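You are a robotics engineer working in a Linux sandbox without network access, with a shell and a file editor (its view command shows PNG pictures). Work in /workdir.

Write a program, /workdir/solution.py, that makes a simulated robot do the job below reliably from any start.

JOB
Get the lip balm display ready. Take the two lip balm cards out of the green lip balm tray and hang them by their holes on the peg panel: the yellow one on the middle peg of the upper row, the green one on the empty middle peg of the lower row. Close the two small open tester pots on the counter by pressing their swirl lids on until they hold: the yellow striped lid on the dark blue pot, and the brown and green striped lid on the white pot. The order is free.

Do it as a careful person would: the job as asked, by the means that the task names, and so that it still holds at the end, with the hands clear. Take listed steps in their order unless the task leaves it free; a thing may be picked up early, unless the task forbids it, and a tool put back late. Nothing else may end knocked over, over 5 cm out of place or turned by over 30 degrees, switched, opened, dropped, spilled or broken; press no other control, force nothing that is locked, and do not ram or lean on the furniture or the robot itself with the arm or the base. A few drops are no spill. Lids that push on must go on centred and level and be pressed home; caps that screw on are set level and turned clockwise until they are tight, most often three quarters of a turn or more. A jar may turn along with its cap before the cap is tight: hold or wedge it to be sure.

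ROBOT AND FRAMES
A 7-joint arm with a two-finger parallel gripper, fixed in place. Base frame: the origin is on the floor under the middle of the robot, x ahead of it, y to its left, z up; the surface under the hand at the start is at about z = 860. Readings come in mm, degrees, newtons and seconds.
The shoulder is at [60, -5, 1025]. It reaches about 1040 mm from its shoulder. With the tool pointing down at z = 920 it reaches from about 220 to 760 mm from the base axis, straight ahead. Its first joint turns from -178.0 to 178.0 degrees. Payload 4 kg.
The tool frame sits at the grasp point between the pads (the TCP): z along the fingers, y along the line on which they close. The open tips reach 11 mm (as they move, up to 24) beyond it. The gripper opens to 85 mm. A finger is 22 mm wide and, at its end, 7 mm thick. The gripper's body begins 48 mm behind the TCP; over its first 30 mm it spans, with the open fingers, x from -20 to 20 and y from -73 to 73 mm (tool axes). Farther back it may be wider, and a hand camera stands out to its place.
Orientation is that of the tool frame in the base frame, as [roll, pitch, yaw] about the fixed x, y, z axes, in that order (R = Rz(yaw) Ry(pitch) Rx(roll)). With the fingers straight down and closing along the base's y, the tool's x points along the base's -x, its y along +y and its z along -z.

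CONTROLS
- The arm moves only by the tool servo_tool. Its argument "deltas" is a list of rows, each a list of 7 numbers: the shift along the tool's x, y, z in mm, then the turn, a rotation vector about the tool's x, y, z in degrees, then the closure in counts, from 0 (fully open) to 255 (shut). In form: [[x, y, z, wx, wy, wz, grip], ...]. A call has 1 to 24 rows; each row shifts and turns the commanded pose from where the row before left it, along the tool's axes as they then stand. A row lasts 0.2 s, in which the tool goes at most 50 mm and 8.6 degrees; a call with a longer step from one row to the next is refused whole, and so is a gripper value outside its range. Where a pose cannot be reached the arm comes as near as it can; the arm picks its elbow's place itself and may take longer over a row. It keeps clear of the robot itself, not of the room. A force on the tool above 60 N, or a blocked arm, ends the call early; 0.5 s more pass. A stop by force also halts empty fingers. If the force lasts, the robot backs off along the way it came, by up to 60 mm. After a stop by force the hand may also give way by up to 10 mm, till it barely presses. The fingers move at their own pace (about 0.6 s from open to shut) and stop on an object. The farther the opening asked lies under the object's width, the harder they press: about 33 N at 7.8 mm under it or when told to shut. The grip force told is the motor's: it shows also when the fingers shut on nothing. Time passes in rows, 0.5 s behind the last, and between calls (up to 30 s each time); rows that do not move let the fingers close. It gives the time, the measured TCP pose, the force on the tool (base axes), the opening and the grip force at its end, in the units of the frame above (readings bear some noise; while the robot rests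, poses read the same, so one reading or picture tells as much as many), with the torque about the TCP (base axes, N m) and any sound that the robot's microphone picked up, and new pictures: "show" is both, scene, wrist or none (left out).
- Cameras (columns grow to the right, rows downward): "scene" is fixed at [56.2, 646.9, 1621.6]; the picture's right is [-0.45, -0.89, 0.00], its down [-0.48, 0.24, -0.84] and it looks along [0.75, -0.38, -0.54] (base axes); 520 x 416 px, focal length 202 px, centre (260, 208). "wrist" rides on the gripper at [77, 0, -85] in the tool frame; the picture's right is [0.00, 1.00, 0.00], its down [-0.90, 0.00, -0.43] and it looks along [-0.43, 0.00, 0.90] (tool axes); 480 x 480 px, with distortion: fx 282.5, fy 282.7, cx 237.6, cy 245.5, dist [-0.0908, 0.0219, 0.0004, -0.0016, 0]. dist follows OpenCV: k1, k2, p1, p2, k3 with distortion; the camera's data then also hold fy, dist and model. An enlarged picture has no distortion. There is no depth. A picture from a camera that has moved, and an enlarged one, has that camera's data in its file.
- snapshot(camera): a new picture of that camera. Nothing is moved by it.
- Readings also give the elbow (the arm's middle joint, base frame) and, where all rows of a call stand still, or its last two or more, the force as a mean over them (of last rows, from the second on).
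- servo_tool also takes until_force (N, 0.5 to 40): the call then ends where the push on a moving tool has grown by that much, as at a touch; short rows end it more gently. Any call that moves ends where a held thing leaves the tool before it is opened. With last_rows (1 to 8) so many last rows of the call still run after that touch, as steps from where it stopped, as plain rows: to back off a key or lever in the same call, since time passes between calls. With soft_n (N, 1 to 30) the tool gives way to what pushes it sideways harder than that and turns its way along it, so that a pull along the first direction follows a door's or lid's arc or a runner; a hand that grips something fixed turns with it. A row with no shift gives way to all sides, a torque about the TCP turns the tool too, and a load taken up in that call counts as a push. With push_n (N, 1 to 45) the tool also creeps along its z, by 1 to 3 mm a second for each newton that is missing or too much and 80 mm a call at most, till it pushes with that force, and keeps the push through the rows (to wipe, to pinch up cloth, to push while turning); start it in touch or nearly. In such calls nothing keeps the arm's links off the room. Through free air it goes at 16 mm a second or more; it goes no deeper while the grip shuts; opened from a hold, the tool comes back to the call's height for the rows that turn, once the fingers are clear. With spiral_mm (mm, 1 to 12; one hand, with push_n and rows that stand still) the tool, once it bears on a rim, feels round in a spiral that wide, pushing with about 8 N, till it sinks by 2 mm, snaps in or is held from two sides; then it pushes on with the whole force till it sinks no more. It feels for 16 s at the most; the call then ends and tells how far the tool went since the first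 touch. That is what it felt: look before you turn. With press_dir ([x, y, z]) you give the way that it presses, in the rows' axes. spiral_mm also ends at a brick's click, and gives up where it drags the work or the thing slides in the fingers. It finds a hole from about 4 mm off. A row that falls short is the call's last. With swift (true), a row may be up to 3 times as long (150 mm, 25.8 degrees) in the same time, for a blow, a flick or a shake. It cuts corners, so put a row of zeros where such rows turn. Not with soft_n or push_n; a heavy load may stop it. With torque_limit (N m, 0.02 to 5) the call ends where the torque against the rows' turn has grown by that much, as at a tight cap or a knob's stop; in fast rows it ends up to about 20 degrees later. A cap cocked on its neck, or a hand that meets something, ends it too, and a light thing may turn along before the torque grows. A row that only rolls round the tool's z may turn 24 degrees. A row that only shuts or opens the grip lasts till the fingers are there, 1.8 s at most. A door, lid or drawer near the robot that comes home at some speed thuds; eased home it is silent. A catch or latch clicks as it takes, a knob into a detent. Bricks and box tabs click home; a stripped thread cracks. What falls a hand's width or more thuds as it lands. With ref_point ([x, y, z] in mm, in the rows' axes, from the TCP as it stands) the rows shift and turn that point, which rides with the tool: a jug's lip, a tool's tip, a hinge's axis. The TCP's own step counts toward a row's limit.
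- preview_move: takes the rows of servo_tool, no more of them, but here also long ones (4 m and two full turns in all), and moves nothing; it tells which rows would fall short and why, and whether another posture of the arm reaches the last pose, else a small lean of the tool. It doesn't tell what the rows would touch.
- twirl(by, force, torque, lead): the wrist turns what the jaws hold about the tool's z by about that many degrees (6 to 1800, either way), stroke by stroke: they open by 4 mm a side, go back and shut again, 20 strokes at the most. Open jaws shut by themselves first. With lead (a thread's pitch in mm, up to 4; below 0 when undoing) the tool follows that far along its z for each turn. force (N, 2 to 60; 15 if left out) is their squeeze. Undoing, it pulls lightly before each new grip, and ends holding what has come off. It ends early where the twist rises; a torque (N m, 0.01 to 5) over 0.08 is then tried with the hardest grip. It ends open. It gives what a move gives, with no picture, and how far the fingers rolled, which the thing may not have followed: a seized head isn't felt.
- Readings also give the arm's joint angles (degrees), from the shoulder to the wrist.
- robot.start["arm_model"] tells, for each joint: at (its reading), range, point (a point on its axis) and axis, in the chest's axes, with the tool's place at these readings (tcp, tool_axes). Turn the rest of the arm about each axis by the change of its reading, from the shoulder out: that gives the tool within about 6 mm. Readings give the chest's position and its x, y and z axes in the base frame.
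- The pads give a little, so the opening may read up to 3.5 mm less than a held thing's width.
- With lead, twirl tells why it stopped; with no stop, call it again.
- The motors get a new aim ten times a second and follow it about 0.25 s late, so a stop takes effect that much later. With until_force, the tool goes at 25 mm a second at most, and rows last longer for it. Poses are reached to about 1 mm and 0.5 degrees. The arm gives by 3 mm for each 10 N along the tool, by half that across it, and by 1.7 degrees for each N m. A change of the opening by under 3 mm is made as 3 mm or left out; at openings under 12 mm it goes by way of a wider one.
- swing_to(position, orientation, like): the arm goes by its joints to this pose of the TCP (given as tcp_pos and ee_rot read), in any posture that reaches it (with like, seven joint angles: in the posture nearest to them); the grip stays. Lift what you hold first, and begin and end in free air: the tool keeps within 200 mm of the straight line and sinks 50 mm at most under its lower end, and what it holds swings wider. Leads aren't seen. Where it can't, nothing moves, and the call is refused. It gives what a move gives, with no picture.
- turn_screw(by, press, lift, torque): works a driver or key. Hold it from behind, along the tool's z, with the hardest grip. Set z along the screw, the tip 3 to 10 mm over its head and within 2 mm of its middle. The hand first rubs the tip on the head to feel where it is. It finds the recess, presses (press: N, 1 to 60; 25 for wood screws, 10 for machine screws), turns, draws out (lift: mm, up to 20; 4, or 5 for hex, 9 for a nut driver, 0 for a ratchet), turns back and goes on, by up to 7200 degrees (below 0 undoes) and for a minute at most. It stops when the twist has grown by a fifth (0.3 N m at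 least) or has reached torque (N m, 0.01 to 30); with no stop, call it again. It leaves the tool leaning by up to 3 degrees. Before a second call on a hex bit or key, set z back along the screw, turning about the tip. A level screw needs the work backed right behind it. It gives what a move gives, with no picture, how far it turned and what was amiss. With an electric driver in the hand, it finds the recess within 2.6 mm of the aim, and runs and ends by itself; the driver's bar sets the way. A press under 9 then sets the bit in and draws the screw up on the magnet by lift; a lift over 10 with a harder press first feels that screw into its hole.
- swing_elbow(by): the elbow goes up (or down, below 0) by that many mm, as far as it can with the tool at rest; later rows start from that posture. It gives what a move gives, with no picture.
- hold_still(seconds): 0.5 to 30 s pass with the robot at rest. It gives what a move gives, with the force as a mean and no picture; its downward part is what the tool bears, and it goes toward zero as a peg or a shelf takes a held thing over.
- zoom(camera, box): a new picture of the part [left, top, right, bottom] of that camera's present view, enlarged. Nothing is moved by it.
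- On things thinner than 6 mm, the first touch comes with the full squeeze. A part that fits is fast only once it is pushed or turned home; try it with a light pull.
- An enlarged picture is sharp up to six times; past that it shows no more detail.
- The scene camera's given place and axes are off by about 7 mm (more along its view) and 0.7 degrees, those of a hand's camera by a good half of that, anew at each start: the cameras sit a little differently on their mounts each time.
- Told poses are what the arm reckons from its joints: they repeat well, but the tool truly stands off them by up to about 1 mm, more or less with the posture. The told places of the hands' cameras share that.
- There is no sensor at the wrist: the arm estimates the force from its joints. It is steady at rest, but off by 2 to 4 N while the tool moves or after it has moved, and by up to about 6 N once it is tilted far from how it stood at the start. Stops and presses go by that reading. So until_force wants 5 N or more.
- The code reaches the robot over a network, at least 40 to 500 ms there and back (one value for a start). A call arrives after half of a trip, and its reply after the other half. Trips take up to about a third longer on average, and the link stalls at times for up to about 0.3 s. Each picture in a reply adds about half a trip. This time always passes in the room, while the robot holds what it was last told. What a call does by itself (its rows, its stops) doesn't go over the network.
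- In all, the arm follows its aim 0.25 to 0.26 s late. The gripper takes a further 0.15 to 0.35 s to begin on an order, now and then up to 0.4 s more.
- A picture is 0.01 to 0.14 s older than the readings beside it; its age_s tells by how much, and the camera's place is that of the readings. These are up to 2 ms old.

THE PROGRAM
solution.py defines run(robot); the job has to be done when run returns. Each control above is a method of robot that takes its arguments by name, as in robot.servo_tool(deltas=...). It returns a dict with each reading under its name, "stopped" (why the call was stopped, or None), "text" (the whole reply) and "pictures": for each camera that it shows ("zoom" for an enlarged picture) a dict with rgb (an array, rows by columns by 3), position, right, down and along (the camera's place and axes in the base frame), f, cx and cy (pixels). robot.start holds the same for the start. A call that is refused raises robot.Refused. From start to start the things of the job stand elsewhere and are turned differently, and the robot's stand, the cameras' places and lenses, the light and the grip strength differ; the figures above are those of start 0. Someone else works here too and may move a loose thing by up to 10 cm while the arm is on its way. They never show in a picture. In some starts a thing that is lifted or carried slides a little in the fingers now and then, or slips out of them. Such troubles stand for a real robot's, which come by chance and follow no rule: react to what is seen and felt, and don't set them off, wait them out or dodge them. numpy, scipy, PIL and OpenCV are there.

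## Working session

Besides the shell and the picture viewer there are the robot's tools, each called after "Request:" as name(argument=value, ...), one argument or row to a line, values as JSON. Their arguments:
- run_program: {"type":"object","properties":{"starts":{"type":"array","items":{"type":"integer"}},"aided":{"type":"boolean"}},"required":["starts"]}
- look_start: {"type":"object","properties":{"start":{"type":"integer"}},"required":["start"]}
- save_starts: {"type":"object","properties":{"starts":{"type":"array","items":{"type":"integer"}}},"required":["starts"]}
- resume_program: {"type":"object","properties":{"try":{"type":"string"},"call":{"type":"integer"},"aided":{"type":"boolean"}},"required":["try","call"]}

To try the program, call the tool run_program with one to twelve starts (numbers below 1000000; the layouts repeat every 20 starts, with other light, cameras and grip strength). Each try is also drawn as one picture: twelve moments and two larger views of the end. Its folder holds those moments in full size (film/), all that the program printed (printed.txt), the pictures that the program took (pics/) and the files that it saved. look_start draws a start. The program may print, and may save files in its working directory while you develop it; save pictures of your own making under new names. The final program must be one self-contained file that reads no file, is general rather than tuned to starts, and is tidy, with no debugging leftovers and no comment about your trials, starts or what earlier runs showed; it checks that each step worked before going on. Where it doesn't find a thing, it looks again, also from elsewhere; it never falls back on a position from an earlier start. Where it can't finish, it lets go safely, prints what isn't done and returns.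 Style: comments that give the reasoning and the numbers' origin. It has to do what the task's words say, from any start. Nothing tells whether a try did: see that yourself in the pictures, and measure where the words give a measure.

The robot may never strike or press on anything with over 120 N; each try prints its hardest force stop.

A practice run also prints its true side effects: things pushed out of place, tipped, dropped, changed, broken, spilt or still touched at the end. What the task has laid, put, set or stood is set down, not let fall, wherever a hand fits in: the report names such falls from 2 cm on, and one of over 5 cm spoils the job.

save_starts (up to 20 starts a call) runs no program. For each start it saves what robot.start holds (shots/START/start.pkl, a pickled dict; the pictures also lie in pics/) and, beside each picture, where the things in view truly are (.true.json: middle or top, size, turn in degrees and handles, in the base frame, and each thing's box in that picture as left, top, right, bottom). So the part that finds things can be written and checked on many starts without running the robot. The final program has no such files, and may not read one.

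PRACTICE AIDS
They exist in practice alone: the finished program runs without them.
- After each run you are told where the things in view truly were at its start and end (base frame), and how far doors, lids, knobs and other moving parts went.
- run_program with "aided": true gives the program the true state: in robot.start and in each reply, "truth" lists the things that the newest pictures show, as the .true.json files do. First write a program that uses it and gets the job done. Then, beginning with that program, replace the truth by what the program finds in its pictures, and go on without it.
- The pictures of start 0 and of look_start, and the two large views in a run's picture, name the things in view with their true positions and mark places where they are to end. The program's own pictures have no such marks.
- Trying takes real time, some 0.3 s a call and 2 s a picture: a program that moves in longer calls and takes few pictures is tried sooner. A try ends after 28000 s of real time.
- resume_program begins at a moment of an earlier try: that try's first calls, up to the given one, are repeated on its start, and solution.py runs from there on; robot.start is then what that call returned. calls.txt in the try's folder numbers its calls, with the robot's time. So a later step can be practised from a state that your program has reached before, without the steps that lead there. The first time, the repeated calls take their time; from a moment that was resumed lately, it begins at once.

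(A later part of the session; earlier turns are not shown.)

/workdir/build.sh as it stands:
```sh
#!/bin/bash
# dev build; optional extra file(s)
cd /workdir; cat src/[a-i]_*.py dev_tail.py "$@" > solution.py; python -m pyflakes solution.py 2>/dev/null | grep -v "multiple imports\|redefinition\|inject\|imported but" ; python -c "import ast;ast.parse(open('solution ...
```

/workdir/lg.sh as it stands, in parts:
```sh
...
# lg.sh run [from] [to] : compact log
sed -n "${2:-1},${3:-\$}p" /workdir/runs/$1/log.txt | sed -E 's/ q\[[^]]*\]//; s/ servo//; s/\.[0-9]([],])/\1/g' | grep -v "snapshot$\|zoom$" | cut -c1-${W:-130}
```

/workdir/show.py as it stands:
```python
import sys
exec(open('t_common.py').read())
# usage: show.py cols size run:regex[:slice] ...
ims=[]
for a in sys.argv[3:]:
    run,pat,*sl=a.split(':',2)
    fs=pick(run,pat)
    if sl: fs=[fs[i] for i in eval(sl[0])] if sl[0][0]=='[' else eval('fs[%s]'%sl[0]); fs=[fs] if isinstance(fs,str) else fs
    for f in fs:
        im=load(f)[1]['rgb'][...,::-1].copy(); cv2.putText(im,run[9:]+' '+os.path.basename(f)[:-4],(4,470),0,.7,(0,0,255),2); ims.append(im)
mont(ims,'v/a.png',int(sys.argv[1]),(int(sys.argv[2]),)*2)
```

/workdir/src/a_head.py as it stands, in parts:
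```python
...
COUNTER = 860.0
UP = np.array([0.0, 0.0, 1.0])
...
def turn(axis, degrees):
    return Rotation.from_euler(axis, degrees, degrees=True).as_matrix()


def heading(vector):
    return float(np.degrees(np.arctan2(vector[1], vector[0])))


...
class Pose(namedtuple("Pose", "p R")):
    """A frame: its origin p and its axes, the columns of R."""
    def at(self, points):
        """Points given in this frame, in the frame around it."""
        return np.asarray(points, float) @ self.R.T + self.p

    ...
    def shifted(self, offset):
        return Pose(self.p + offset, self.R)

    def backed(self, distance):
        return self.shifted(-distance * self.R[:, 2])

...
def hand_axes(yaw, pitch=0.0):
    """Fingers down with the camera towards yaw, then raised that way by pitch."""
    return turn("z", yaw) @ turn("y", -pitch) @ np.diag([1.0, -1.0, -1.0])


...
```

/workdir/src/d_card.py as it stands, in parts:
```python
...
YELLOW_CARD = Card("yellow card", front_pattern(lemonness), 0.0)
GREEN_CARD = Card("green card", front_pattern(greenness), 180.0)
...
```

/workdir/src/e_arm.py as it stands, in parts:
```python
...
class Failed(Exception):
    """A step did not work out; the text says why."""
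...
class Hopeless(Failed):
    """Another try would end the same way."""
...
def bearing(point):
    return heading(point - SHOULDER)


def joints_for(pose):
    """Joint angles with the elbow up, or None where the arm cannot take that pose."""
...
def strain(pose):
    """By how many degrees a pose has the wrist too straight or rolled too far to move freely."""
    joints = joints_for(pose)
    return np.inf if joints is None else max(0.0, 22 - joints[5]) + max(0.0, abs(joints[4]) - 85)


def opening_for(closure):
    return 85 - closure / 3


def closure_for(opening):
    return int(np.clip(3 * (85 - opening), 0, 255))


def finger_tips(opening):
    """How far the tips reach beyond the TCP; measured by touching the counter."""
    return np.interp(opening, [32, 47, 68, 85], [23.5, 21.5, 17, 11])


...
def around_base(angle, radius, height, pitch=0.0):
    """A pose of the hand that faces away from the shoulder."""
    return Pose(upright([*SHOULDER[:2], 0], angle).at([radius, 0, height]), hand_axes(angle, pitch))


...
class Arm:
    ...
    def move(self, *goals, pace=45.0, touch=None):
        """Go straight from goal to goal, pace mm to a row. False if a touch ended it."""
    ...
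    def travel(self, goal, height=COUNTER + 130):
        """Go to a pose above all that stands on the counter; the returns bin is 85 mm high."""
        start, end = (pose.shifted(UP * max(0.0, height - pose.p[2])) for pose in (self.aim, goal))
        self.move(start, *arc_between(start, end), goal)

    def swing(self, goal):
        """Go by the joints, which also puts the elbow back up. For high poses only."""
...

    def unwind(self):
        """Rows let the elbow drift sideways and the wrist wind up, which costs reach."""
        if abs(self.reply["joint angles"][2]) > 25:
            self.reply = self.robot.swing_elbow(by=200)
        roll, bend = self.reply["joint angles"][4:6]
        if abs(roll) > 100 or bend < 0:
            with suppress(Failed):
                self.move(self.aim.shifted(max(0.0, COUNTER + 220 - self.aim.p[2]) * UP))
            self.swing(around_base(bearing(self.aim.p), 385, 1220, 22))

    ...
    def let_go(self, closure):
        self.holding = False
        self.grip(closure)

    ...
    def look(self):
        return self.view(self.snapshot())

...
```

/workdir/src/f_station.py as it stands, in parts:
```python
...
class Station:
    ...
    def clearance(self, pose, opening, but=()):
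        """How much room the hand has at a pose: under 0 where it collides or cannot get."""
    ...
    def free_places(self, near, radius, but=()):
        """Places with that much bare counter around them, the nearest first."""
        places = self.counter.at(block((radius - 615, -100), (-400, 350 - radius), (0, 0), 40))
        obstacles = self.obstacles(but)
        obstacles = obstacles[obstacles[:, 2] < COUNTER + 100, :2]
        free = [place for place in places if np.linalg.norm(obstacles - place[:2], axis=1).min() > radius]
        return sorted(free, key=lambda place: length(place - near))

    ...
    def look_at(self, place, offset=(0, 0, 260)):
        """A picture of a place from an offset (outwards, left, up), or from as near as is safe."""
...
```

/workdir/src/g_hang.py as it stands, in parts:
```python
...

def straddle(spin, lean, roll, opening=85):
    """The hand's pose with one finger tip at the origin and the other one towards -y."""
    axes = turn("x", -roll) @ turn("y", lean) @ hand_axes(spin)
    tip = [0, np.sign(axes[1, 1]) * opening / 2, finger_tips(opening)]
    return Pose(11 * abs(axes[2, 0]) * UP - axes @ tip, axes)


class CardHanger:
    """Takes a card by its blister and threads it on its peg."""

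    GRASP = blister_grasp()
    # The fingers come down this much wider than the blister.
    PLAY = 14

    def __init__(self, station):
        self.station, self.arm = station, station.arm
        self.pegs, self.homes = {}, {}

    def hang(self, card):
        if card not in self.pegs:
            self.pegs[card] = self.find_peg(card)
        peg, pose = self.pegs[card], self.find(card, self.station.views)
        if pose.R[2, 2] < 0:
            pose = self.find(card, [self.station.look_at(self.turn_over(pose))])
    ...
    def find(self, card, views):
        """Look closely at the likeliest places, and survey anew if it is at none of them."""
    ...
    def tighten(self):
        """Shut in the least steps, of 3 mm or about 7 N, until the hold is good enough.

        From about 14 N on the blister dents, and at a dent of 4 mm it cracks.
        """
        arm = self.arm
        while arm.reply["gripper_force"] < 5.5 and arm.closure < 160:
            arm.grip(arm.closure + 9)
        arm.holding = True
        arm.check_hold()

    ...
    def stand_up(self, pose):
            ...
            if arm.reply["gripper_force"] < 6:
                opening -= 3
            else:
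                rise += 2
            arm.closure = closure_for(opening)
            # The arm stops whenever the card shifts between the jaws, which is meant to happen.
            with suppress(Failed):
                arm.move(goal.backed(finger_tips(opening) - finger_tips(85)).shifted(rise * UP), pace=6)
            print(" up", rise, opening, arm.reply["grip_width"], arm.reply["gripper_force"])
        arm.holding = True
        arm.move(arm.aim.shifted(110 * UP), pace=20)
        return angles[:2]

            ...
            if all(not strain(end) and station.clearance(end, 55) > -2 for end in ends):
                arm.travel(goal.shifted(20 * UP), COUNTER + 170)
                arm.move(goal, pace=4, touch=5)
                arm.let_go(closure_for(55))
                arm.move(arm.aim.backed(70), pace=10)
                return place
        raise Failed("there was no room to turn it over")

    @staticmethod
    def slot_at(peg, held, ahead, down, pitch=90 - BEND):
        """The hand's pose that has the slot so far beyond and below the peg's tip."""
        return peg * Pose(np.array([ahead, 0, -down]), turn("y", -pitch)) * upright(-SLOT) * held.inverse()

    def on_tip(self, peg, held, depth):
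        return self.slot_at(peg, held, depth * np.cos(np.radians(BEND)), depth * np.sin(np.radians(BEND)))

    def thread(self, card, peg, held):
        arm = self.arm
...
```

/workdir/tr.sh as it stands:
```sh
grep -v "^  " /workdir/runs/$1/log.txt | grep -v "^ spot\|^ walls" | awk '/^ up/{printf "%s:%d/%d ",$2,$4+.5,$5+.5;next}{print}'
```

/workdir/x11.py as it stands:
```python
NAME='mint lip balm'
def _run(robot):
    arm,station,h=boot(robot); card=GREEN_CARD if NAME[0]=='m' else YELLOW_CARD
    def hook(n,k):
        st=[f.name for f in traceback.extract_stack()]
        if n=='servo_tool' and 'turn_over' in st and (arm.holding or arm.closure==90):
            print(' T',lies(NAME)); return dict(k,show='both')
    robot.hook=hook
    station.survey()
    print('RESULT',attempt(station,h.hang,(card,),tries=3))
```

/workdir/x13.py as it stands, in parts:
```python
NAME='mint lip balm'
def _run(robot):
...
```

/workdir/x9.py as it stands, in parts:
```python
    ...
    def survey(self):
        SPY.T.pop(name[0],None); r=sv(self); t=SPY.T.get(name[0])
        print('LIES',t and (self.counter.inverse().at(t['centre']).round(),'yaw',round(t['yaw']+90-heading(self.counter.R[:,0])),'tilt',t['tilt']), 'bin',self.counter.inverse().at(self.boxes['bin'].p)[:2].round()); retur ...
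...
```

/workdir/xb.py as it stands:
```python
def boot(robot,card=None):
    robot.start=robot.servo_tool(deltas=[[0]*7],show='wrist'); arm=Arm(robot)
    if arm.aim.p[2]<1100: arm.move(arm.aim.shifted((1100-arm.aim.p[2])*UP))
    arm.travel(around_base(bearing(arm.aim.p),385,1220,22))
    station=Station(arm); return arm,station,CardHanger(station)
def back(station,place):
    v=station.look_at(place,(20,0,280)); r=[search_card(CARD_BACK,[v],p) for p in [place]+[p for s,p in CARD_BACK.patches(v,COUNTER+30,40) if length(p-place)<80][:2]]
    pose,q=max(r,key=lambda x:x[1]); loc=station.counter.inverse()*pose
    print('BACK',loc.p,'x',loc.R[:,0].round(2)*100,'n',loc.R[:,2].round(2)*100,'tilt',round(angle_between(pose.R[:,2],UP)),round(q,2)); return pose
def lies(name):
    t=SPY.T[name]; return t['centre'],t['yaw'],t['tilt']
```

View /workdir/v/a.png

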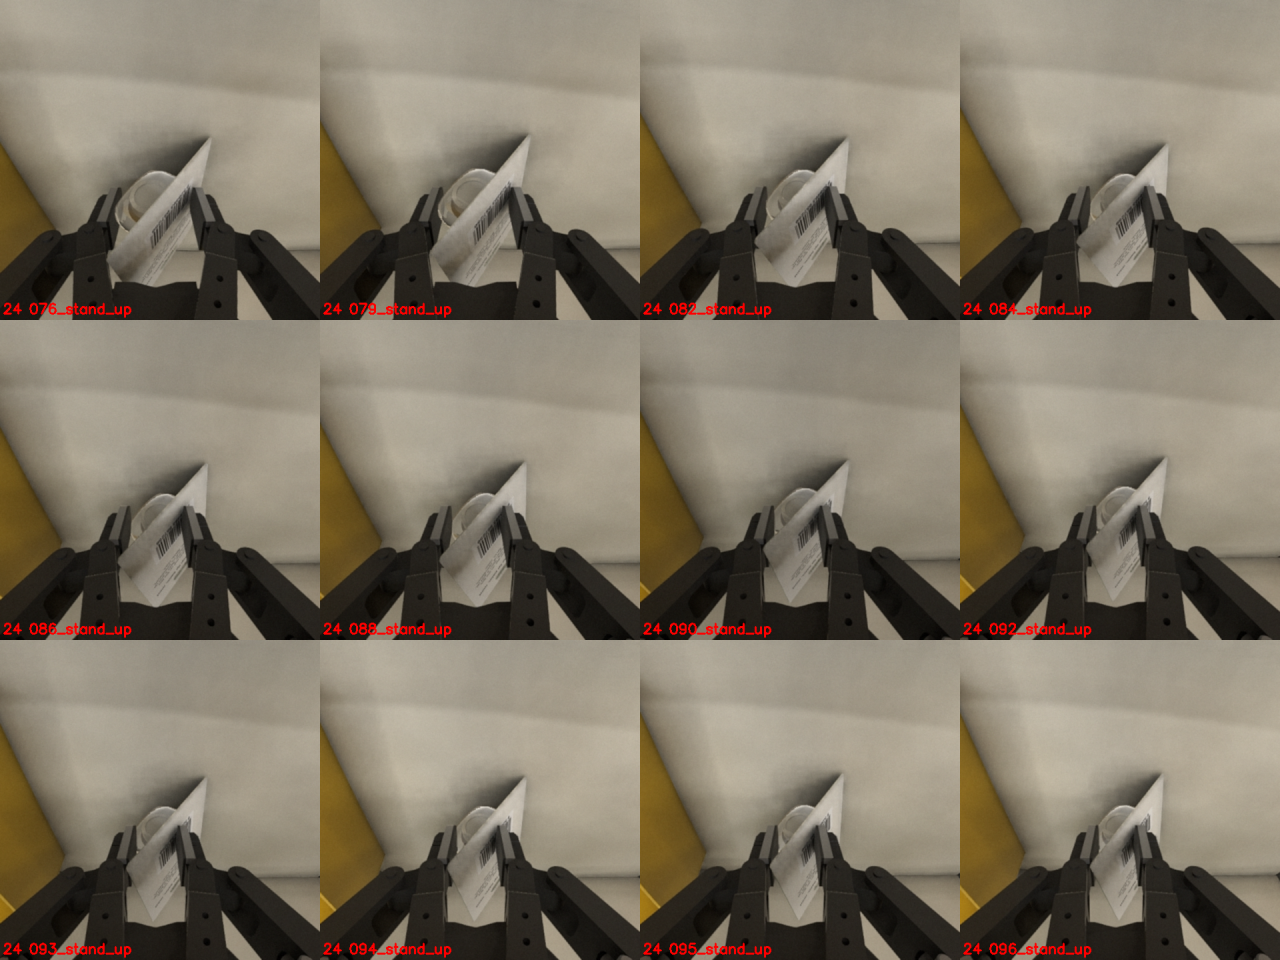

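```bash
cd /workdir && cp src/g_hang.py old/g_hang_straddle.py && python - <<'EOF'
s=open('src/g_hang.py').read()
a=s.index('def straddle('); b=s.index('class CardHanger')
s=s[:a]+'''def pinch_axes(yaw, slope, spin):
    """Fingers that point towards yaw and so many degrees down, one above the other."""
    return hand_axes(yaw, 90 - slope) @ turn("z", spin)


'''+s[b:]
a=s.index('    X = -24\n'); b=s.index('    @staticmethod\n    def slot_at')
s=s[:a]+'''    def pinch(self, pose):
        """Take a card that lies on its blister by an edge; returns the spin of the hand.

        The blister holds the edges 2 to 4 cm over the counter, so one finger fits under them.
        """
        arm, options = self.arm, []
        # Places on the rim, the way in from there, and how far the blister lets a finger in.
        rims = [([62.5, 0, 0], 180, 24)] + [
            ([x, side * y, 0], side * inwards, depth) for side in (1, -1)
            for x, y, inwards, depth in ((60, 43, -135, 24), (30, 45, -90, 20), (-60, 43, -45, 22))]
        for (rim, inwards, depth), aside, slope, spin in product(rims, (0, 20, -20), range(25, 70, 10), (90, -90)):
            axes = pinch_axes(heading(pose.R @ turn("z", inwards + aside)[:, 0]), slope, spin)
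            under = -np.sign(axes[2, 1]) * axes[:, 1]
            goal = Pose(pose.at(rim) - 18 * under, axes).backed(finger_tips(45) - depth)
            room = min(self.station.clearance(goal, 45), self.station.clearance(goal.shifted(100 * UP), 45),
                       (goal.at([0, 0, finger_tips(45)]) + 30 * under)[2] - COUNTER)
            effort = 0.15 * slope + 0.03 * abs(aside) + 0.15 * strain(goal) - 0.1 * pose.at(rim)[2]
            options.append((min(room, 6) - effort if room > -2 else -np.inf, goal, spin, (rim, aside, slope, room, strain(goal))))
        merit, goal, spin, info = max(options, key=lambda option: option[0])
        print(" pinch", info, spin)
        if merit == -np.inf:
            raise Hopeless("it lies face down where the hand has no room")
        arm.let_go(closure_for(45))
        arm.travel(goal.backed(45))
        if not arm.move(goal, pace=6, touch=12):
            raise Failed("something was in the fingers' way")
        # The card swings into line with the pads as they shut, so the hand rises meanwhile.
        arm.closure = 255
        with suppress(Failed):
            arm.move(arm.aim.shifted(40 * UP), pace=6)
        arm.move(arm.aim.shifted(110 * UP), pace=20)
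        return spin

    def turn_over(self, pose):
        """Lay a card that has fallen on its blister on its back; returns where."""
        arm, station = self.arm, self.station
        spin = -self.pinch(pose)
        for place, yaw in product(station.free_places(pose.p, 85), range(0, 360, 30)):
            goal = Pose(place + 30 * UP, pinch_axes(yaw, 30, spin)).backed(75)
            ends = [goal, goal.backed(70), goal.shifted(130 * UP)]
            if all(not strain(end) and station.clearance(end, 45) > 2 for end in ends):
                arm.travel(goal.shifted(20 * UP), COUNTER + 220)
                arm.move(goal, pace=4, touch=5)
                arm.let_go(closure_for(45))
                arm.move(arm.aim.backed(70), pace=10)
                return place
        raise Failed("there was no room to turn it over")

'''+s[b:]
open('src/g_hang.py','w').write(s)
EOF
cat > x12.py <<'EOF'
NAME='mint lip balm'; N=8
def _run(robot):
    arm,station,h=boot(robot); card=GREEN_CARD if NAME[0]=='m' else YELLOW_CARD
    rng=np.random.default_rng(1); station.survey()
    for X in range(N):
        pose=h.find(card,station.views); t0=lies(NAME)
        if pose.R[2,2]>0: print('face up'); break
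        try: spin=h.pinch(pose); ok=True
        except Hopeless as e: print(e); break
        except Failed as e: ok=False; print(e)
        r=arm.look()
        print('TRIAL',ok,t0,arm.reply['grip_width'],arm.reply['gripper_force'])
        place=pose.p
        if ok:
            fp=station.free_places(pose.p,80)
            for _ in range(400):
                place=fp[rng.integers(len(fp))]; g=Pose(place+62*UP,pinch_axes(rng.uniform(0,360),25,spin)).backed(75)
                if not strain(g) and station.clearance(g,85)>5: break
            with suppress(Failed):
                arm.travel(g.shifted(10*UP),COUNTER+220); arm.move(g,pace=4,touch=5)
        arm.let_go(100)
        with suppress(Failed): arm.move(arm.aim.backed(80 if ok else 1))
        station.views=[station.look_at(place)]
EOF
./build.sh xb.py x12.py
```

```text
(no output)
```

Request:
resume_program(
  try="034_start24",
  call=68,
  aided=true,
)

```text
start 24: the program ran to its end; ended at 354 s after 88 calls; force stops 0; side effects: none; picture: runs/049_start24/film.png
truly, at the start (base frame, mm): lemon lip balm middle [563.0, 287.0, 880.0], turned -89.0 degrees; upper middle peg top [868.0, 110.0, 1360.0], turned -90.0 degrees; mint lip balm middle [563.0, 185.0, 880.0], turned -89.0 degrees; lower middle peg top [845.0, 110.0, 1180.0], turned -90.0 degrees; lemon lip balm tester middle [401.0, 203.0, 866.0], turned 87.0 degrees; mint lip balm tester middle [350.0, 135.0, 866.0], turned 81.0 degrees; price checker switch middle [456.0, -162.0, 899.0], turned to 12.0 degrees (shut -12.0, open 12.0); void key middle [456.0, -240.0, 898.0], slid to -0.0 (shut 0.0, open 3.0); clear key middle [456.0, -300.0, 898.0], slid to -0.0 (shut 0.0, open 3.0); mint swirl lid middle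 [310.0, -50.0, 873.0], turned -90.0 degrees; lip balm tray middle [563.0, 180.0, 890.0], turned -90.0 degrees; returns bin middle [793.0, 10.0, 902.0], turned -90.0 degrees; mint lip balm middle [864.0, -110.0, 1307.0], turned -90.0 degrees
truly, at the end (base frame, mm): lemon lip balm middle [838.0, 110.0, 1307.0], turned -90.0 degrees; upper middle peg top [868.0, 110.0, 1360.0], turned -90.0 degrees; mint lip balm middle [341.0, -254.0, 876.0], turned -133.0 degrees; lower middle peg top [845.0, 110.0, 1180.0], turned -90.0 degrees; lemon lip balm tester middle [401.0, 203.0, 866.0], turned 87.0 degrees; mint lip balm tester middle [350.0, 135.0, 866.0], turned 81.0 degrees; price checker switch middle [456.0, -162.0, 899.0], turned to 12.0 degrees (shut -12.0, open 12.0); void key middle [456.0, -240.0, 898.0], slid to -0.0 (shut 0.0, open 3.0); mint swirl lid middle [310.0, -50.0, 873.0], turned -90.0 degrees; clear key middle [456.0, -300.0, 898.0], slid to -0.0 (shut 0.0, open 3.0); print key middle [549.0, -535.0, 933.0], slid to -0.0 (shut 0.0, open 3.0); lip balm tray middle [564.0, 180.0, 890.0], turned -90.0 degrees; label printer middle [610.0, -500.0, 895.0], turned -90.0 degrees
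truly, parts that move: price checker switch turns from -12 (shut) to 12 (open) degrees: 12 at the start, 12 to 12 on the way, 12 at the end; void key slides from 0 (shut) to 3 (open) mm: -0 at the start, -0 to -0 on the way, -0 at the end; clear key slides from 0 (shut) to 3 (open) mm: -0 at the start, -0 to -0 on the way, -0 at the end; label printer lid turns from 0 (shut) to 110 (open) degrees: -0 at the start, -0 to -0 on the way, -0 at the end; print key slides from 0 (shut) to 3 (open) mm: -0 at the start, -0 to -0 on the way, -0 at the end
e ([374.0, -190.0, 879.0], 50.0, 170) 0.0 33.3
TRIAL True ([367.0, -248.0, 878.0], 22.0, 170) 0.7 34.0
Traceback (most recent call last):
<run_path>.Failed: the arm did not get through (out of reach)
 calls 88 t 353.8
```

```bash
cd /workdir && R=$(ls runs | tail -1); ./tr.sh $R | cut -c1-150; python show.py 4 320 "$R:_run"
```

```text
 pinch ([-60, 43, 0], 0, 55, np.float64(9.352022032867069), 0.0) -90
TRIAL True ([782.0, 230.0, 876.0], 89.0, 167) 0.7 32.9
 pinch ([60, 43, 0], 0, 25, np.float64(7.4224734782062), np.float64(5.010324600609238)) 90
TRIAL True ([539.0, -48.0, 876.0], -92.0, 167) 0.7 34.5
 pinch ([30, 45, 0], 0, 25, np.float64(17.657468046001668), 0.0) 90
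the arm did not get through (stopped in row 6: the held thing left the tool; the commanded pose is now the measured one)
TRIAL False ([374.0, -190.0, 879.0], 50.0, 170) 0.0 33.3
 pinch ([60, 43, 0], 0, 25, np.float64(21.03997374370715), 0.0) 90
TRIAL True ([367.0, -248.0, 878.0], 22.0, 170) 0.7 34.0
Traceback (most recent call last):
<run_path>.Failed: the arm did not get through (out of reach)
```

View /workdir/v/a.png

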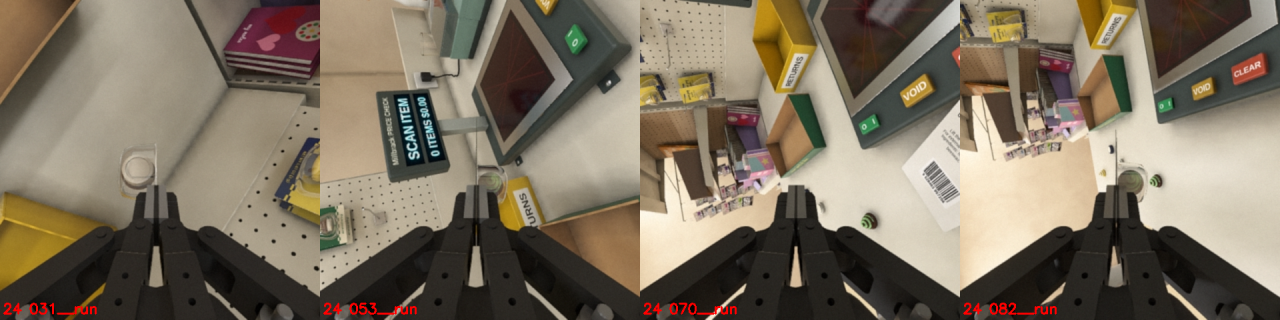

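```bash
cd /workdir && R=$(ls runs | tail -1); grep -v "snapshot$" runs/$R/log.txt | sed -E 's/ servo//; s/\.[0-9]([],])/\1/g' | cut -c1-190 | sed -n '/ 62 /,$p' | grep -v "^ spot\|^ walls" | grep -v "^    " | tail -38
```

```text
(no output)
```

```bash
cd /workdir && R=$(ls runs | tail -1); grep -v "snapshot$" runs/$R/log.txt | sed -E 's/ servo//; s/\.[0-9]([],])/\1/g' | cut -c1-150 | grep -v "^ spot\|^ walls" | grep -v "^    " | tail -42
```

```text
TRIAL True ([539, -48, 876], -92, 167) 0.7 34.5
  54 _run t270.7 p[401, -174, 1078] r[-149, 12, 11] F[-1, 3, 0] w0.7 g34.0 q[109, -57, 87, 68, -152, -118, 175]   SHORT
  55 _run t271.7 p[401, -174, 1077] r[-149, 12, 11] F[-0, 2, -0] w0.7 g34.0 q[109, -57, 87, 68, -152, -117, 175]   SHORT
  56 _run t273.4 p[401, -174, 1077] r[-149, 12, 11] F[-0, 2, -0] w52.2 g0.1 q[109, -57, 87, 68, -152, -117, 175]   
  57 _run t274.5 p[401, -174, 1078] r[-149, 12, 11] F[-0, 3, -0] w52.2 g0.1 q[109, -57, 87, 68, -152, -118, 175]   SHORT
  58 unwind swing t275.7 p[401, -174, 1078] r[-149, 12, 11] F[-1, 3, -0] w52.2 g0.2 q[109, -57, 87, 68, -152, -118, 175]   
  59 unwind t276.8 p[401, -174, 1079] r[-149, 11, 11] F[-2, 3, -0] w52.2 g0.0 q[108, -57, 87, 68, -152, -118, 175]   
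  60 unwind swing t291.5 p[402, -175, 1220] r[-179, -22, -26] F[-2, 0, -0] w52.2 g0.1 q[-28, -6, -1, 84, -1, 79, 1]   
  61 look_at t294.4 p[241, -245, 1009] r[-179, -28, -53] F[0, 1, -1] w52.2 g0.1 q[-41, -17, 9, 134, 7, 35, -8]   
  63 look_at t298.0 p[366, -176, 1006] r[-174, -31, -35] F[-2, 1, -2] w52.2 g0.1 q[-23, -11, 10, 134, -8, 25, 6]   
 pinch ([30, 45, 0], 0, 25, np.float64(17.657468046001668), 0.0) 90
  65 pinch t301.0 p[366, -176, 1006] r[-174, -31, -35] F[-2, 1, -2] w45.1 g0.0 q[-23, -11, 11, 134, -8, 25, 7]   
  66 pinch t304.7 p[346, -265, 936] r[-114, 0, -39] F[-2, 1, -0] w45.1 g0.2 q[-63, 48, 23, 97, -54, 101, 71]   
  67 pinch t307.4 p[371, -234, 917] r[-114, 0, -39] F[-2, 1, -0] w45.1 g0.0 q[-60, 48, 22, 103, -56, 96, 72]   
  68 pinch t309.8 p[371, -233, 957] r[-114, 0, -39] F[-0, 3, 0] w0.7 g33.9 q[-60, 43, 22, 102, -56, 98, 68]   
  69 pinch t311.8 p[372, -233, 1064] r[-115, 0, -39] F[-1, 1, -0] w0.0 g33.3 q[-59, 32, 22, 97, -55, 107, 54] stopped in row 6: the held thing left th
the arm did not get through (stopped in row 6: the held thing left the tool; the commanded pose is now the measured one)
TRIAL False ([374, -190, 879], 50, 170) 0.0 33.3
  71 _run t314.1 p[372, -233, 1064] r[-114, 0, -39] F[-1, 1, -0] w51.4 g0.0 q[-59, 32, 22, 97, -55, 107, 55]   
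  72 _run t315.1 p[371, -234, 1064] r[-114, 0, -39] F[-1, 2, -0] w51.4 g0.1 q[-59, 32, 22, 97, -55, 107, 55]   
  73 look_at t318.5 p[349, -171, 1009] r[-179, -28, -30] F[-1, 0, -1] w51.4 g0.0 q[-40, -11, -7, 130, -5, 33, 5]   
  75 look_at t321.7 p[350, -217, 1009] r[174, -29, -32] F[-2, 2, -1] w51.4 g0.1 q[-46, -8, -12, 129, 8, 30, -6]   
 pinch ([60, 43, 0], 0, 25, np.float64(21.03997374370715), 0.0) 90
  77 pinch t324.8 p[350, -217, 1009] r[174, -29, -32] F[-2, 2, -2] w45.5 g0.1 q[-46, -8, -12, 129, 8, 30, -6]   
  78 pinch t328.6 p[339, -343, 940] r[-114, -0, -22] F[-0, 1, 0] w45.5 g0.1 q[-76, 59, -3, 64, -36, 111, 54]   
  79 pinch t331.5 p[355, -305, 921] r[-115, -0, -22] F[-1, 3, 0] w45.5 g0.1 q[-74, 57, -4, 73, -36, 104, 57]   
  80 pinch t333.7 p[355, -305, 961] r[-115, -0, -22] F[-1, 2, -1] w0.7 g33.4 q[-74, 54, -4, 72, -37, 107, 54]   
  81 pinch t335.8 p[355, -305, 1071] r[-115, 0, -22] F[-2, 1, -0] w0.7 g34.0 q[-78, 47, -14, 65, -37, 115, 40]   
TRIAL True ([367, -248, 878], 22, 170) 0.7 34.0
  83 _run t342.7 p[335, -202, 964] r[-116, 0, -178] F[-1, 2, -0] w0.7 g33.2 q[-124, -99, -57, 135, -64, 56, -99]   
  84 _run t344.2 p[335, -201, 954] r[-115, 0, -178] F[-2, 3, -1] w0.7 g34.0 q[-123, -102, -59, 136, -65, 56, -100]   
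  85 _run t346.1 p[335, -201, 954] r[-115, 0, -178] F[-2, 3, -1] w51.4 g0.1 q[-123, -102, -59, 136, -65, 56, -100]   
  86 _run t347.4 p[334, -129, 988] r[-115, 0, -178] F[-2, 2, -0] w51.4 g0.0 q[-114, -102, -51, 130, -49, 66, -111]   
  87 unwind swing t350.0 p[334, -129, 987] r[-115, 0, -178] F[-2, 0, -2] w51.4 g0.0 q[-102, -74, -79, 129, -18, 42, -151]   
  88 look_at t353.8 p[335, -169, 998] r[-125, -26, -141] F[-2, 1, -0] w51.4 g0.1 q[-97, -43, -79, 145, 34, 11, -152]   SHORT
Traceback (most recent call last):
  File "solution.py", line 1525, in run
  File "solution.py", line 1562, in _run
  File "solution.py", line 914, in look_at
  File "solution.py", line 726, in travel
  File "solution.py", line 717, in move
<run_path>.Failed: the arm did not get through (out of reach)
```

```bash
cd /workdir && python - <<'EOF'
s=open('src/g_hang.py').read()
a=s.index('    def pinch('); b=s.index('    @staticmethod\n    def slot_at')
s=s[:a]+'''    def pinch(self, pose):
        """Take a card that lies on its blister by an edge; returns the spin of the hand.

        The blister holds the edges 2 to 4 cm over the counter, so one finger fits under them.
        """
        arm, options = self.arm, []
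        for (x, y, inwards, depth), side, aside, slope, spin in product(
                self.RIMS, (1, -1), (0, 20, -20), range(25, 70, 10), (90, -90)):
            edge = pose.at([x, side * y, 0])
            axes = pinch_axes(heading(pose.R @ turn("z", side * inwards + aside)[:, 0]), slope, spin)
            down = -np.sign(axes[2, 1]) * axes[:, 1]
            # At an opening of 45 mm, the lower finger passes 4.5 mm under the edge.
            goal = Pose(edge - 18 * down, axes).backed(finger_tips(45) - depth)
            room = min(self.station.clearance(goal, 45), self.station.clearance(goal.shifted(100 * UP), 45),
                       (edge + depth * axes[:, 2] + 12 * down)[2] - COUNTER)
            if room > -2:
                options.append((0.15 * slope + 0.03 * abs(aside) + 0.1 * (awkwardness(goal) - edge[2])
                                - min(room, 6), goal, spin, (x, side * y, aside, slope, room, joints_for(goal))))
        if not options:
            raise Hopeless("it lies face down where the hand has no room")
        _, goal, spin, info = min(options, key=lambda option: option[0])
        print(" pinch", info, spin)
        arm.let_go(closure_for(45))
        arm.rest()
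        arm.travel(goal.backed(45))
        if not arm.move(goal, pace=6, touch=12):
            raise Failed("something was in the fingers' way")
        # The card swings into line with the pads as they shut, so the hand rises meanwhile.
        arm.closure = 255
        with suppress(Failed):
            arm.move(arm.aim.shifted(40 * UP), pace=6)
        arm.move(arm.aim.shifted(110 * UP), pace=20)
        return spin

    def turn_over(self, pose):
        """Lay a card that has fallen on its blister on its back; returns where."""
        arm, station = self.arm, self.station
        spin, options = -self.pinch(pose), []
        for place, aside in product(station.free_places(pose.p, 85), range(-90, 91, 30)):
            # Sloping by 30 degrees, the card's far edge just reaches the counter.
            goal = Pose(place + 20 * UP, pinch_axes(bearing(place) + aside, 30, spin)).backed(70)
            if all(station.clearance(at, 45) > 2 for at in (goal, goal.backed(70), goal.shifted(130 * UP))):
                options.append((awkwardness(goal), goal, place))
        if not options:
            raise Failed("there was no room to turn it over")
        _, goal, place = min(options, key=lambda option: option[0])
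        arm.rest()
        arm.travel(goal.shifted(30 * UP), COUNTER + 220)
        arm.move(goal, pace=4, touch=5)
        arm.let_go(closure_for(45))
        arm.move(arm.aim.backed(70), pace=10)
        arm.rest()
        return place

'''+s[b:]
s=s.replace('''    PLAY = 14
''','''    PLAY = 14
    # Where to pinch a card: x and y on its rim, the way in, and how far the blister lets a finger in.
    RIMS = ((62.5, 20, 180, 22), (60, 43, -135, 24), (30, 45, -90, 20), (-60, 43, -45, 22))
''').replace('self.RIMS','self.PINCHES').replace('    RIMS = ((62','    PINCHES = ((62')
open('src/g_hang.py','w').write(s)
s=open('src/e_arm.py').read()
s=s.replace('''def opening_for(closure):
    return 85 - closure / 3


''','''def awkwardness(pose):
    """Also counts, in degrees, how far a pose takes the arm towards its joints' stops."""
    return strain(pose) + np.maximum(np.abs(joints_for(pose)) - [60, 55, 0, 120, 55, 85, 130], 0).sum()


''')
s=s.replace('''    def unwind(self):''','''    def rest(self):
        """Draw the hand up and in, to the middle of all the joints' ranges."""
        goal = around_base(np.clip(bearing(self.aim.p), -45, 45), 385, 1220, 22)
        with suppress(Failed):
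            self.travel(goal, COUNTER + 220)
        self.swing(goal)

    def unwind(self):''')
s=s.replace('''            with suppress(Failed):
                self.move(self.aim.shifted(max(0.0, COUNTER + 220 - self.aim.p[2]) * UP))
            self.swing(around_base(bearing(self.aim.p), 385, 1220, 22))
''','''            self.rest()
''')
open('src/e_arm.py','w').write(s)
s=open('x12.py').read()
s=s.replace("if not strain(g) and station.clearance(g,85)>5: break","if station.clearance(g,85)>5 and awkwardness(g)<15: break")
s=s.replace("                arm.travel(g.shifted(10*UP)","                arm.rest(); arm.travel(g.shifted(10*UP)").replace("        station.views=[","        arm.rest(); station.views=[")
open('x12.py','w').write(s)
EOF
grep -n opening_for src/*.py; ./build.sh xb.py x11.py; sed -i "s/and (arm.holding or arm.closure==90)/and 'pinch' not in st and 'rest' not in st/" x11.py;  ./build.sh xb.py x11.py
```

```text
(no output)
```

Request:
resume_program(
  try="034_start24",
  call=68,
  aided=true,
)

```text
start 24: the program ran to its end; ended at 282 s after 68 calls; force stops 0; side effects: none; picture: runs/050_start24/film.png
truly, at the start (base frame, mm): lemon lip balm middle [563.0, 287.0, 880.0], turned -89.0 degrees; upper middle peg top [868.0, 110.0, 1360.0], turned -90.0 degrees; mint lip balm middle [563.0, 185.0, 880.0], turned -89.0 degrees; lower middle peg top [845.0, 110.0, 1180.0], turned -90.0 degrees; lemon lip balm tester middle [401.0, 203.0, 866.0], turned 87.0 degrees; mint lip balm tester middle [350.0, 135.0, 866.0], turned 81.0 degrees; price checker switch middle [456.0, -162.0, 899.0], turned to 12.0 degrees (shut -12.0, open 12.0); void key middle [456.0, -240.0, 898.0], slid to -0.0 (shut 0.0, open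 3.0); clear key middle [456.0, -300.0, 898.0], slid to -0.0 (shut 0.0, open 3.0); mint swirl lid middle [310.0, -50.0, 873.0], turned -90.0 degrees; lip balm tray middle [563.0, 180.0, 890.0], turned -90.0 degrees; returns bin middle [793.0, 10.0, 902.0], turned -90.0 degrees; mint lip balm middle [864.0, -110.0, 1307.0], turned -90.0 degrees
truly, at the end (base frame, mm): lemon lip balm middle [838.0, 110.0, 1307.0], turned -90.0 degrees; upper middle peg top [868.0, 110.0, 1360.0], turned -90.0 degrees; mint lip balm middle [842.0, 110.0, 1127.0], turned -93.0 degrees; lower middle peg top [845.0, 110.0, 1180.0], turned -90.0 degrees; lemon lip balm tester middle [401.0, 203.0, 866.0], turned 87.0 degrees; mint lip balm tester middle [350.0, 135.0, 866.0], turned 81.0 degrees; lemon lip balm middle [911.0, 110.0, 1307.0], turned -90.0 degrees; lemon lip balm middle [864.0, 330.0, 1127.0], turned -90.0 degrees; lemon lip balm middle [910.0, 330.0, 1127.0], turned -90.0 degrees; returns bin middle [793.0, 10.0, 902.0], turned -90.0 degrees; lemon lip balm middle [864.0, 330.0, 1307.0], turned -90.0 degrees; mint lip balm middle [864.0, -110.0, 1307.0], turned -90.0 degrees; lemon lip balm middle [910.0, 330.0, 1307.0], turned -90.0 degrees; mint lip balm middle [910.0, -110.0, 1307.0], turned -90.0 degrees; lip balm tray middle [563.0, 180.0, 890.0], turned -90.0 degrees
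truly, parts that move: price checker switch turns from -12 (shut) to 12 (open) degrees: 12 at the start, 12 to 12 on the way, 12 at the end; void key slides from 0 (shut) to 3 (open) mm: -0 at the start, -0 to -0 on the way, -0 at the end; clear key slides from 0 (shut) to 3 (open) mm: -0 at the start, -0 to -0 on the way, -0 at the end
RESULT None
 calls 68 t 281.2
```

```bash
cd /workdir && R=$(ls runs | tail -1); grep -v "snapshot$\|_tool$" runs/$R/log.txt | sed -E 's/ servo//; s/\.[0-9]([],])/\1/g' | cut -c1-150 | sed -n '/^ pinch/,/^ room/p'; python show.py 4 320 "$R:turn_over"
```

```text
 pinch (-60, 43, 20, 55, np.float64(8.925630615723776), array([ 14,  39,   0. ,  85, -14,  20, 110])) -90
  32 pinch t199.1 p[758, 240, 1010] r[173, -24, 22] F[-1, 1, 0] w45.1 g0.0 q[20, 45, -5, 51, 11, 60, -4]   
  33 rest t202.6 p[423, 125, 1220] r[180, -22, 18] F[-2, 1, -0] w45.1 g0.0 q[11, -5, -7, 84, -1, 80, 1]   
  34 rest swing t203.9 p[424, 125, 1219] r[180, -22, 18] F[-2, 2, 0] w45.1 g0.1 q[17, -5, -1, 84, 0, 80, 0]   
  35 pinch t208.3 p[711, 189, 950] r[145, 0, 113] F[-2, 1, 1] w45.1 g0.1 q[5, 35, -14, 88, 7, 23, 94]   
  36 pinch t211.0 p[734, 200, 913] r[145, 0, 113] F[-2, 2, 1] w45.1 g0.0 q[7, 41, -13, 85, 8, 21, 93]   
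  37 pinch t213.3 p[737, 201, 961] r[142, 0, 113] F[3, 4, 4] w5.9 g39.0 q[6, 37, -14, 83, 8, 24, 93]   
  38 pinch t215.4 p[734, 199, 1064] r[145, 0, 113] F[-2, 1, 0] w0.7 g33.4 q[5, 33, -16, 70, 7, 44, 94]   
  39 rest t219.8 p[429, 109, 1220] r[179, -22, 16] F[-1, 1, -0] w0.7 g33.2 q[13, -5, -3, 84, 0, 79, 0]   
  40 rest swing t220.9 p[429, 109, 1219] r[179, -22, 16] F[-1, 1, -0] w0.7 g33.0 q[13, -5, -3, 84, 0, 79, 0]   
 T ([760, 217, 991], 94, 125)
  41 turn_over t226.9 p[336, -101, 944] r[-120, -0, 147] F[-2, 2, -0] w0.7 g32.4 q[27, 38, 15, 108, 30, 83, 120]   
 T ([293, -164, 920], 180, 30)
  42 turn_over t229.2 p[336, -101, 933] r[-119, 0, 147] F[-2, 2, -0] w1.1 g33.5 q[28, 40, 16, 108, 30, 82, 119] stopped in row 5: the force on the too
 T ([293, -164, 911], -179, 28)
  43 turn_over t231.2 p[336, -101, 933] r[-120, 0, 147] F[-1, 1, -1] w44.8 g0.0 q[28, 40, 16, 108, 30, 81, 119]   
 T ([289, -152, 901], 179, 38)
  44 turn_over t233.8 p[368, -49, 968] r[-120, 0, 147] F[0, 1, -0] w44.8 g0.0 q[31, 40, 15, 97, 27, 93, 122]   
  45 rest t237.8 p[391, -53, 1125] r[-140, 18, 97] F[0, 0, 0] w44.8 g0.0 q[35, 37, 60, 69, 3, 118, 118]   SHORT
  46 rest swing t244.8 p[440, -61, 1219] r[179, -21, -9] F[-0, 1, -0] w44.8 g0.1 q[-6, -5, 3, 84, 0, 80, 0]   
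  47 look_at t247.7 p[281, -137, 1009] r[180, -28, -32] F[-1, 1, -0] w44.8 g0.0 q[-22, -25, 6, 138, 7, 39, -9]   
 spot [ 296.5 -147.2  858] [ 0.1 -1.  -0. ] [ 0. -0.  1.] 0.92
  49 look_at t250.3 p[274, -132, 1009] r[-179, -27, -32] F[-1, -0, -2] w44.8 g0.1 q[-22, -26, 6, 138, 7, 40, -9]   
 spot [ 296.3 -147.2  858] [ 0.1 -1.  -0. ] [ 0. -0.  1.] 0.96
 room 25.294972542333994
```

View /workdir/v/a.png

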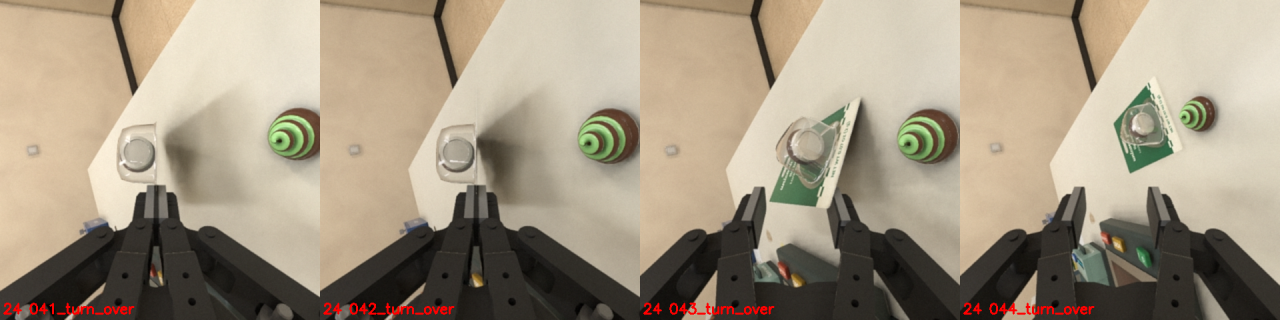

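```bash
cd /workdir && sed -i 's/arm.travel(goal.shifted(30 \* UP), COUNTER + 220)/arm.travel(goal.shifted(40 * UP), COUNTER + 220)/' src/g_hang.py && sed -i "s/NAME='mint lip balm'/NAME='lemon lip balm'/" x11.py && ./build.sh xb.py x11.py; for r in 100 108 103; do echo == $r; grep -n "LIES\|DROP\|RESULT" runs/031_start$r/log.txt | cut -c1-150; grep -B2 "LIES" runs/031_start$r/log.txt | grep -o "^  [0-9]* " | tr -d '\n'; echo; done; grep "^  [0-9]* " runs/031_start108/log.txt | tail -1 | cut -c1-30;  grep "^  [0-9]* " runs/031_start103/log.txt | tail -1 | cut -c1-30
```

```text
== 100
37:DROP at row 16 of 16
53:LIES (array([-100.,  -71.,   19.]), 'yaw', 200, 'tilt', 167) bin [-82. -51.]
65:LIES (array([-100.,  -71.,   19.]), 'yaw', 200, 'tilt', 167) bin [-82. -51.]
92:LIES (array([-100.,  -71.,   19.]), 'yaw', 200, 'tilt', 167) bin [-82. -51.]
139:LIES (array([-100.,  -71.,   19.]), 'yaw', 200, 'tilt', 167) bin [-82. -51.]
158:LIES (array([-100.,  -71.,   19.]), 'yaw', 200, 'tilt', 167) bin [-82. -51.]
188:LIES (array([-100.,  -71.,   19.]), 'yaw', 200, 'tilt', 167) bin [-82. -51.]
221:LIES (array([-100.,  -71.,   19.]), 'yaw', 200, 'tilt', 167) bin [-82. -51.]
246:LIES (array([-100.,  -71.,   19.]), 'yaw', 200, 'tilt', 167) bin [-82. -51.]
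265:RESULT yellow card there was no room to look for it drops 1
305:RESULT green card the arm did not get through (out of reach) drops 0

== 108
38:DROP at row 1 of 16
54:LIES (array([-284.,  190.,   52.]), 'yaw', 5, 'tilt', 34) bin [-81. -72.]
72:DROP at row 12 of 14
88:LIES (array([ -71., -101.,   19.]), 'yaw', 179, 'tilt', 167) bin [-80. -70.]
117:LIES (array([ -71., -101.,   19.]), 'yaw', 179, 'tilt', 167) bin [-80. -70.]
137:LIES (array([ -71., -101.,   19.]), 'yaw', 179, 'tilt', 167) bin [-80. -73.]
166:LIES (array([ -71., -101.,   19.]), 'yaw', 179, 'tilt', 167) bin [-80. -71.]
195:LIES (array([ -71., -101.,   19.]), 'yaw', 179, 'tilt', 167) bin [-80. -71.]
221:LIES (array([ -71., -101.,   19.]), 'yaw', 179, 'tilt', 167) bin [-80. -73.]
264:LIES (array([ -71., -101.,   19.]), 'yaw', 179, 'tilt', 167) bin [-81. -71.]
291:LIES (array([ -71., -101.,   19.]), 'yaw', 179, 'tilt', 167) bin [-81. -71.]
334:LIES (array([ -71., -101.,   19.]), 'yaw', 179, 'tilt', 167) bin [-79. -73.]
361:LIES (array([ -71., -101.,   19.]), 'yaw', 179, 'tilt', 167) bin [-79. -71.]
380:RESULT yellow card it was not found drops 2
403:DROP at row 12 of 12
419:LIES (array([-64., -53.,  21.]), 'yaw', 90, 'tilt', 170) bin [-78. -76.]
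441:LIES (array([-64., -53.,  21.]), 'yaw', 90, 'tilt', 170) bin [-78. -72.]
458:LIES (array([-64., -53.,  21.]), 'yaw', 90, 'tilt', 170) bin [-79. -72.]
483:LIES (array([-64., -53.,  21.]), 'yaw', 90, 'tilt', 170) bin [-79. -72.]
495:LIES (array([-64., -53.,  21.]), 'yaw', 90, 'tilt', 170) bin [-78. -72.]
515:LIES (array([-64., -53.,  21.]), 'yaw', 90, 'tilt', 170) bin [-79. -72.]
537:LIES (array([-64., -53.,  21.]), 'yaw', 90, 'tilt', 170) bin [-79. -72.]
554:LIES (array([-64., -53.,  21.]), 'yaw', 90, 'tilt', 170) bin [-79. -73.]
579:LIES (array([-64., -53.,  21.]), 'yaw', 90, 'tilt', 170) bin [-79. -72.]
602:LIES (array([-64., -53.,  21.]), 'yaw', 90, 'tilt', 170) bin [-79. -72.]
617:LIES (array([-64., -53.,  21.]), 'yaw', 90, 'tilt', 170) bin [-79. -72.]
634:LIES (array([-64., -53.,  21.]), 'yaw', 90, 'tilt', 170) bin [-79. -71.]
643:RESULT green card it was not found drops 1

== 103
37:DROP at row 2 of 14
53:LIES (array([-184.,  143.,   50.]), 'yaw', 3, 'tilt', 30) bin [-21. -99.]
71:DROP at row 14 of 14
87:LIES (array([-116.,   -3.,   45.]), 'yaw', -14, 'tilt', 122) bin [-21. -99.]
113:LIES (array([-116.,   -3.,   44.]), 'yaw', -14, 'tilt', 122) bin [-21. -99.]
132:LIES (array([-116.,   -3.,   44.]), 'yaw', -14, 'tilt', 122) bin [-21. -99.]
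159:LIES (array([-116.,   -3.,   44.]), 'yaw', -14, 'tilt', 122) bin [-21. -99.]
184:LIES (array([-116.,   -3.,   44.]), 'yaw', -14, 'tilt', 122) bin [-21. -99.]
205:LIES (array([-116.,   -3.,   44.]), 'yaw', -14, 'tilt', 122) bin [-21. -99.]
246:LIES (array([-119.,    3.,   39.]), 'yaw', -18, 'tilt', 131) bin [-21. -99.]
273:LIES (array([-121.,   10.,   35.]), 'yaw', -20, 'tilt', 140) bin [-21. -99.]
316:LIES (array([-121.,   10.,   35.]), 'yaw', -20, 'tilt', 140) bin [-21. -99.]
341:LIES (array([-121.,   10.,   35.]), 'yaw', -20, 'tilt', 140) bin [-21. -99.]
352:RESULT yellow card it was not found drops 2
379:DROP at row 10 of 10
395:LIES (array([-35.,  98.,  15.]), 'yaw', -71, 'tilt', 160) bin [-21. -99.]
418:LIES (array([-35.,  98.,  15.]), 'yaw', -71, 'tilt', 160) bin [-21. -99.]
435:LIES (array([-35.,  98.,  15.]), 'yaw', -71, 'tilt', 160) bin [-21. -99.]

  441 withdraw servo t860.0 p[
    raise Failed(f"the arm did
```

Request:
resume_program(
  try="031_start100",
  call=34,
  aided=true,
)

```text
start 100: the program ran to its end; ended at 125 s after 34 calls; force stops 0; side effects: none; picture: runs/051_start100/film.png
truly, at the start (base frame, mm): lemon lip balm middle [490.0, 385.0, 880.0], turned -89.0 degrees; upper middle peg top [868.0, 160.0, 1360.0], turned -90.0 degrees; mint lip balm middle [490.0, 283.0, 880.0], turned -89.0 degrees; lower middle peg top [845.0, 160.0, 1180.0], turned -90.0 degrees; lemon lip balm tester middle [348.0, 312.0, 866.0], turned -24.0 degrees; mint lip balm tester middle [265.0, 88.0, 866.0], turned -31.0 degrees; price checker switch middle [456.0, -112.0, 899.0], turned to 12.0 degrees (shut -12.0, open 12.0); void key middle [456.0, -190.0, 898.0], slid to -0.0 (shut 0.0, open 3.0); clear key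 middle [456.0, -250.0, 898.0], slid to -0.0 (shut 0.0, open 3.0); mint swirl lid middle [310.0, 0.0, 873.0], turned -90.0 degrees; returns bin middle [720.0, 108.0, 902.0], turned -90.0 degrees; mint lip balm middle [864.0, -60.0, 1307.0], turned -90.0 degrees; label printer lid middle [648.0, -450.0, 950.0], turned to -0.0 degrees (shut 0.0, open 110.0); lip balm tray middle [490.0, 278.0, 890.0], turned -90.0 degrees
truly, at the end (base frame, mm): lemon lip balm middle [700.0, 87.0, 879.0], turned 110.0 degrees; upper middle peg top [868.0, 160.0, 1360.0], turned -90.0 degrees; mint lip balm middle [490.0, 283.0, 880.0], turned -89.0 degrees; lower middle peg top [845.0, 160.0, 1180.0], turned -90.0 degrees; lemon lip balm tester middle [348.0, 312.0, 866.0], turned -24.0 degrees; mint lip balm tester middle [265.0, 88.0, 866.0], turned -31.0 degrees; returns bin middle [720.0, 108.0, 902.0], turned -90.0 degrees; lip balm tray middle [490.0, 278.0, 890.0], turned -90.0 degrees; mint lip balm middle [864.0, -60.0, 1307.0], turned -90.0 degrees; lemon lip balm middle [910.0, 160.0, 1307.0], turned -90.0 degrees; lemon lip balm middle [864.0, 380.0, 1127.0], turned -90.0 degrees; void key middle [456.0, -190.0, 898.0], slid to -0.0 (shut 0.0, open 3.0); mint lip balm middle [910.0, -60.0, 1307.0], turned -90.0 degrees; lemon lip balm middle [910.0, 380.0, 1127.0], turned -90.0 degrees; mint swirl lid middle [310.0, 0.0, 873.0], turned -90.0 degrees; top stock chest drawer middle [494.0, 290.0, 744.0], slid to 0.0 (shut 0.0, open 615.0)
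truly, parts that move: price checker switch turns from -12 (shut) to 12 (open) degrees: 12 at the start, 12 to 12 on the way, 12 at the end; void key slides from 0 (shut) to 3 (open) mm: -0 at the start, -0 to -0 on the way, -0 at the end; clear key slides from 0 (shut) to 3 (open) mm: -0 at the start, -0 to -0 on the way, -0 at the end; label printer lid turns from 0 (shut) to 110 (open) degrees: -0 at the start, -0 to -0 on the way, -0 at the end; top stock chest drawer slides from 0 (shut) to 615 (open) mm: 0 at the start, 0 to 0 on the way, 0 at the end; second stock chest drawer slides from 0 (shut) to 615 (open) mm: 0 at the start, 0 to 0 on the way, 0 at the end; print key slides from 0 (shut) to 3 (open) mm: -0 at the start, -0 to -0 on the way, -0 at the end
yellow card: it lies face down where the hand has no room
RESULT it lies face down where the hand has no room
 calls 34 t 124.7
```

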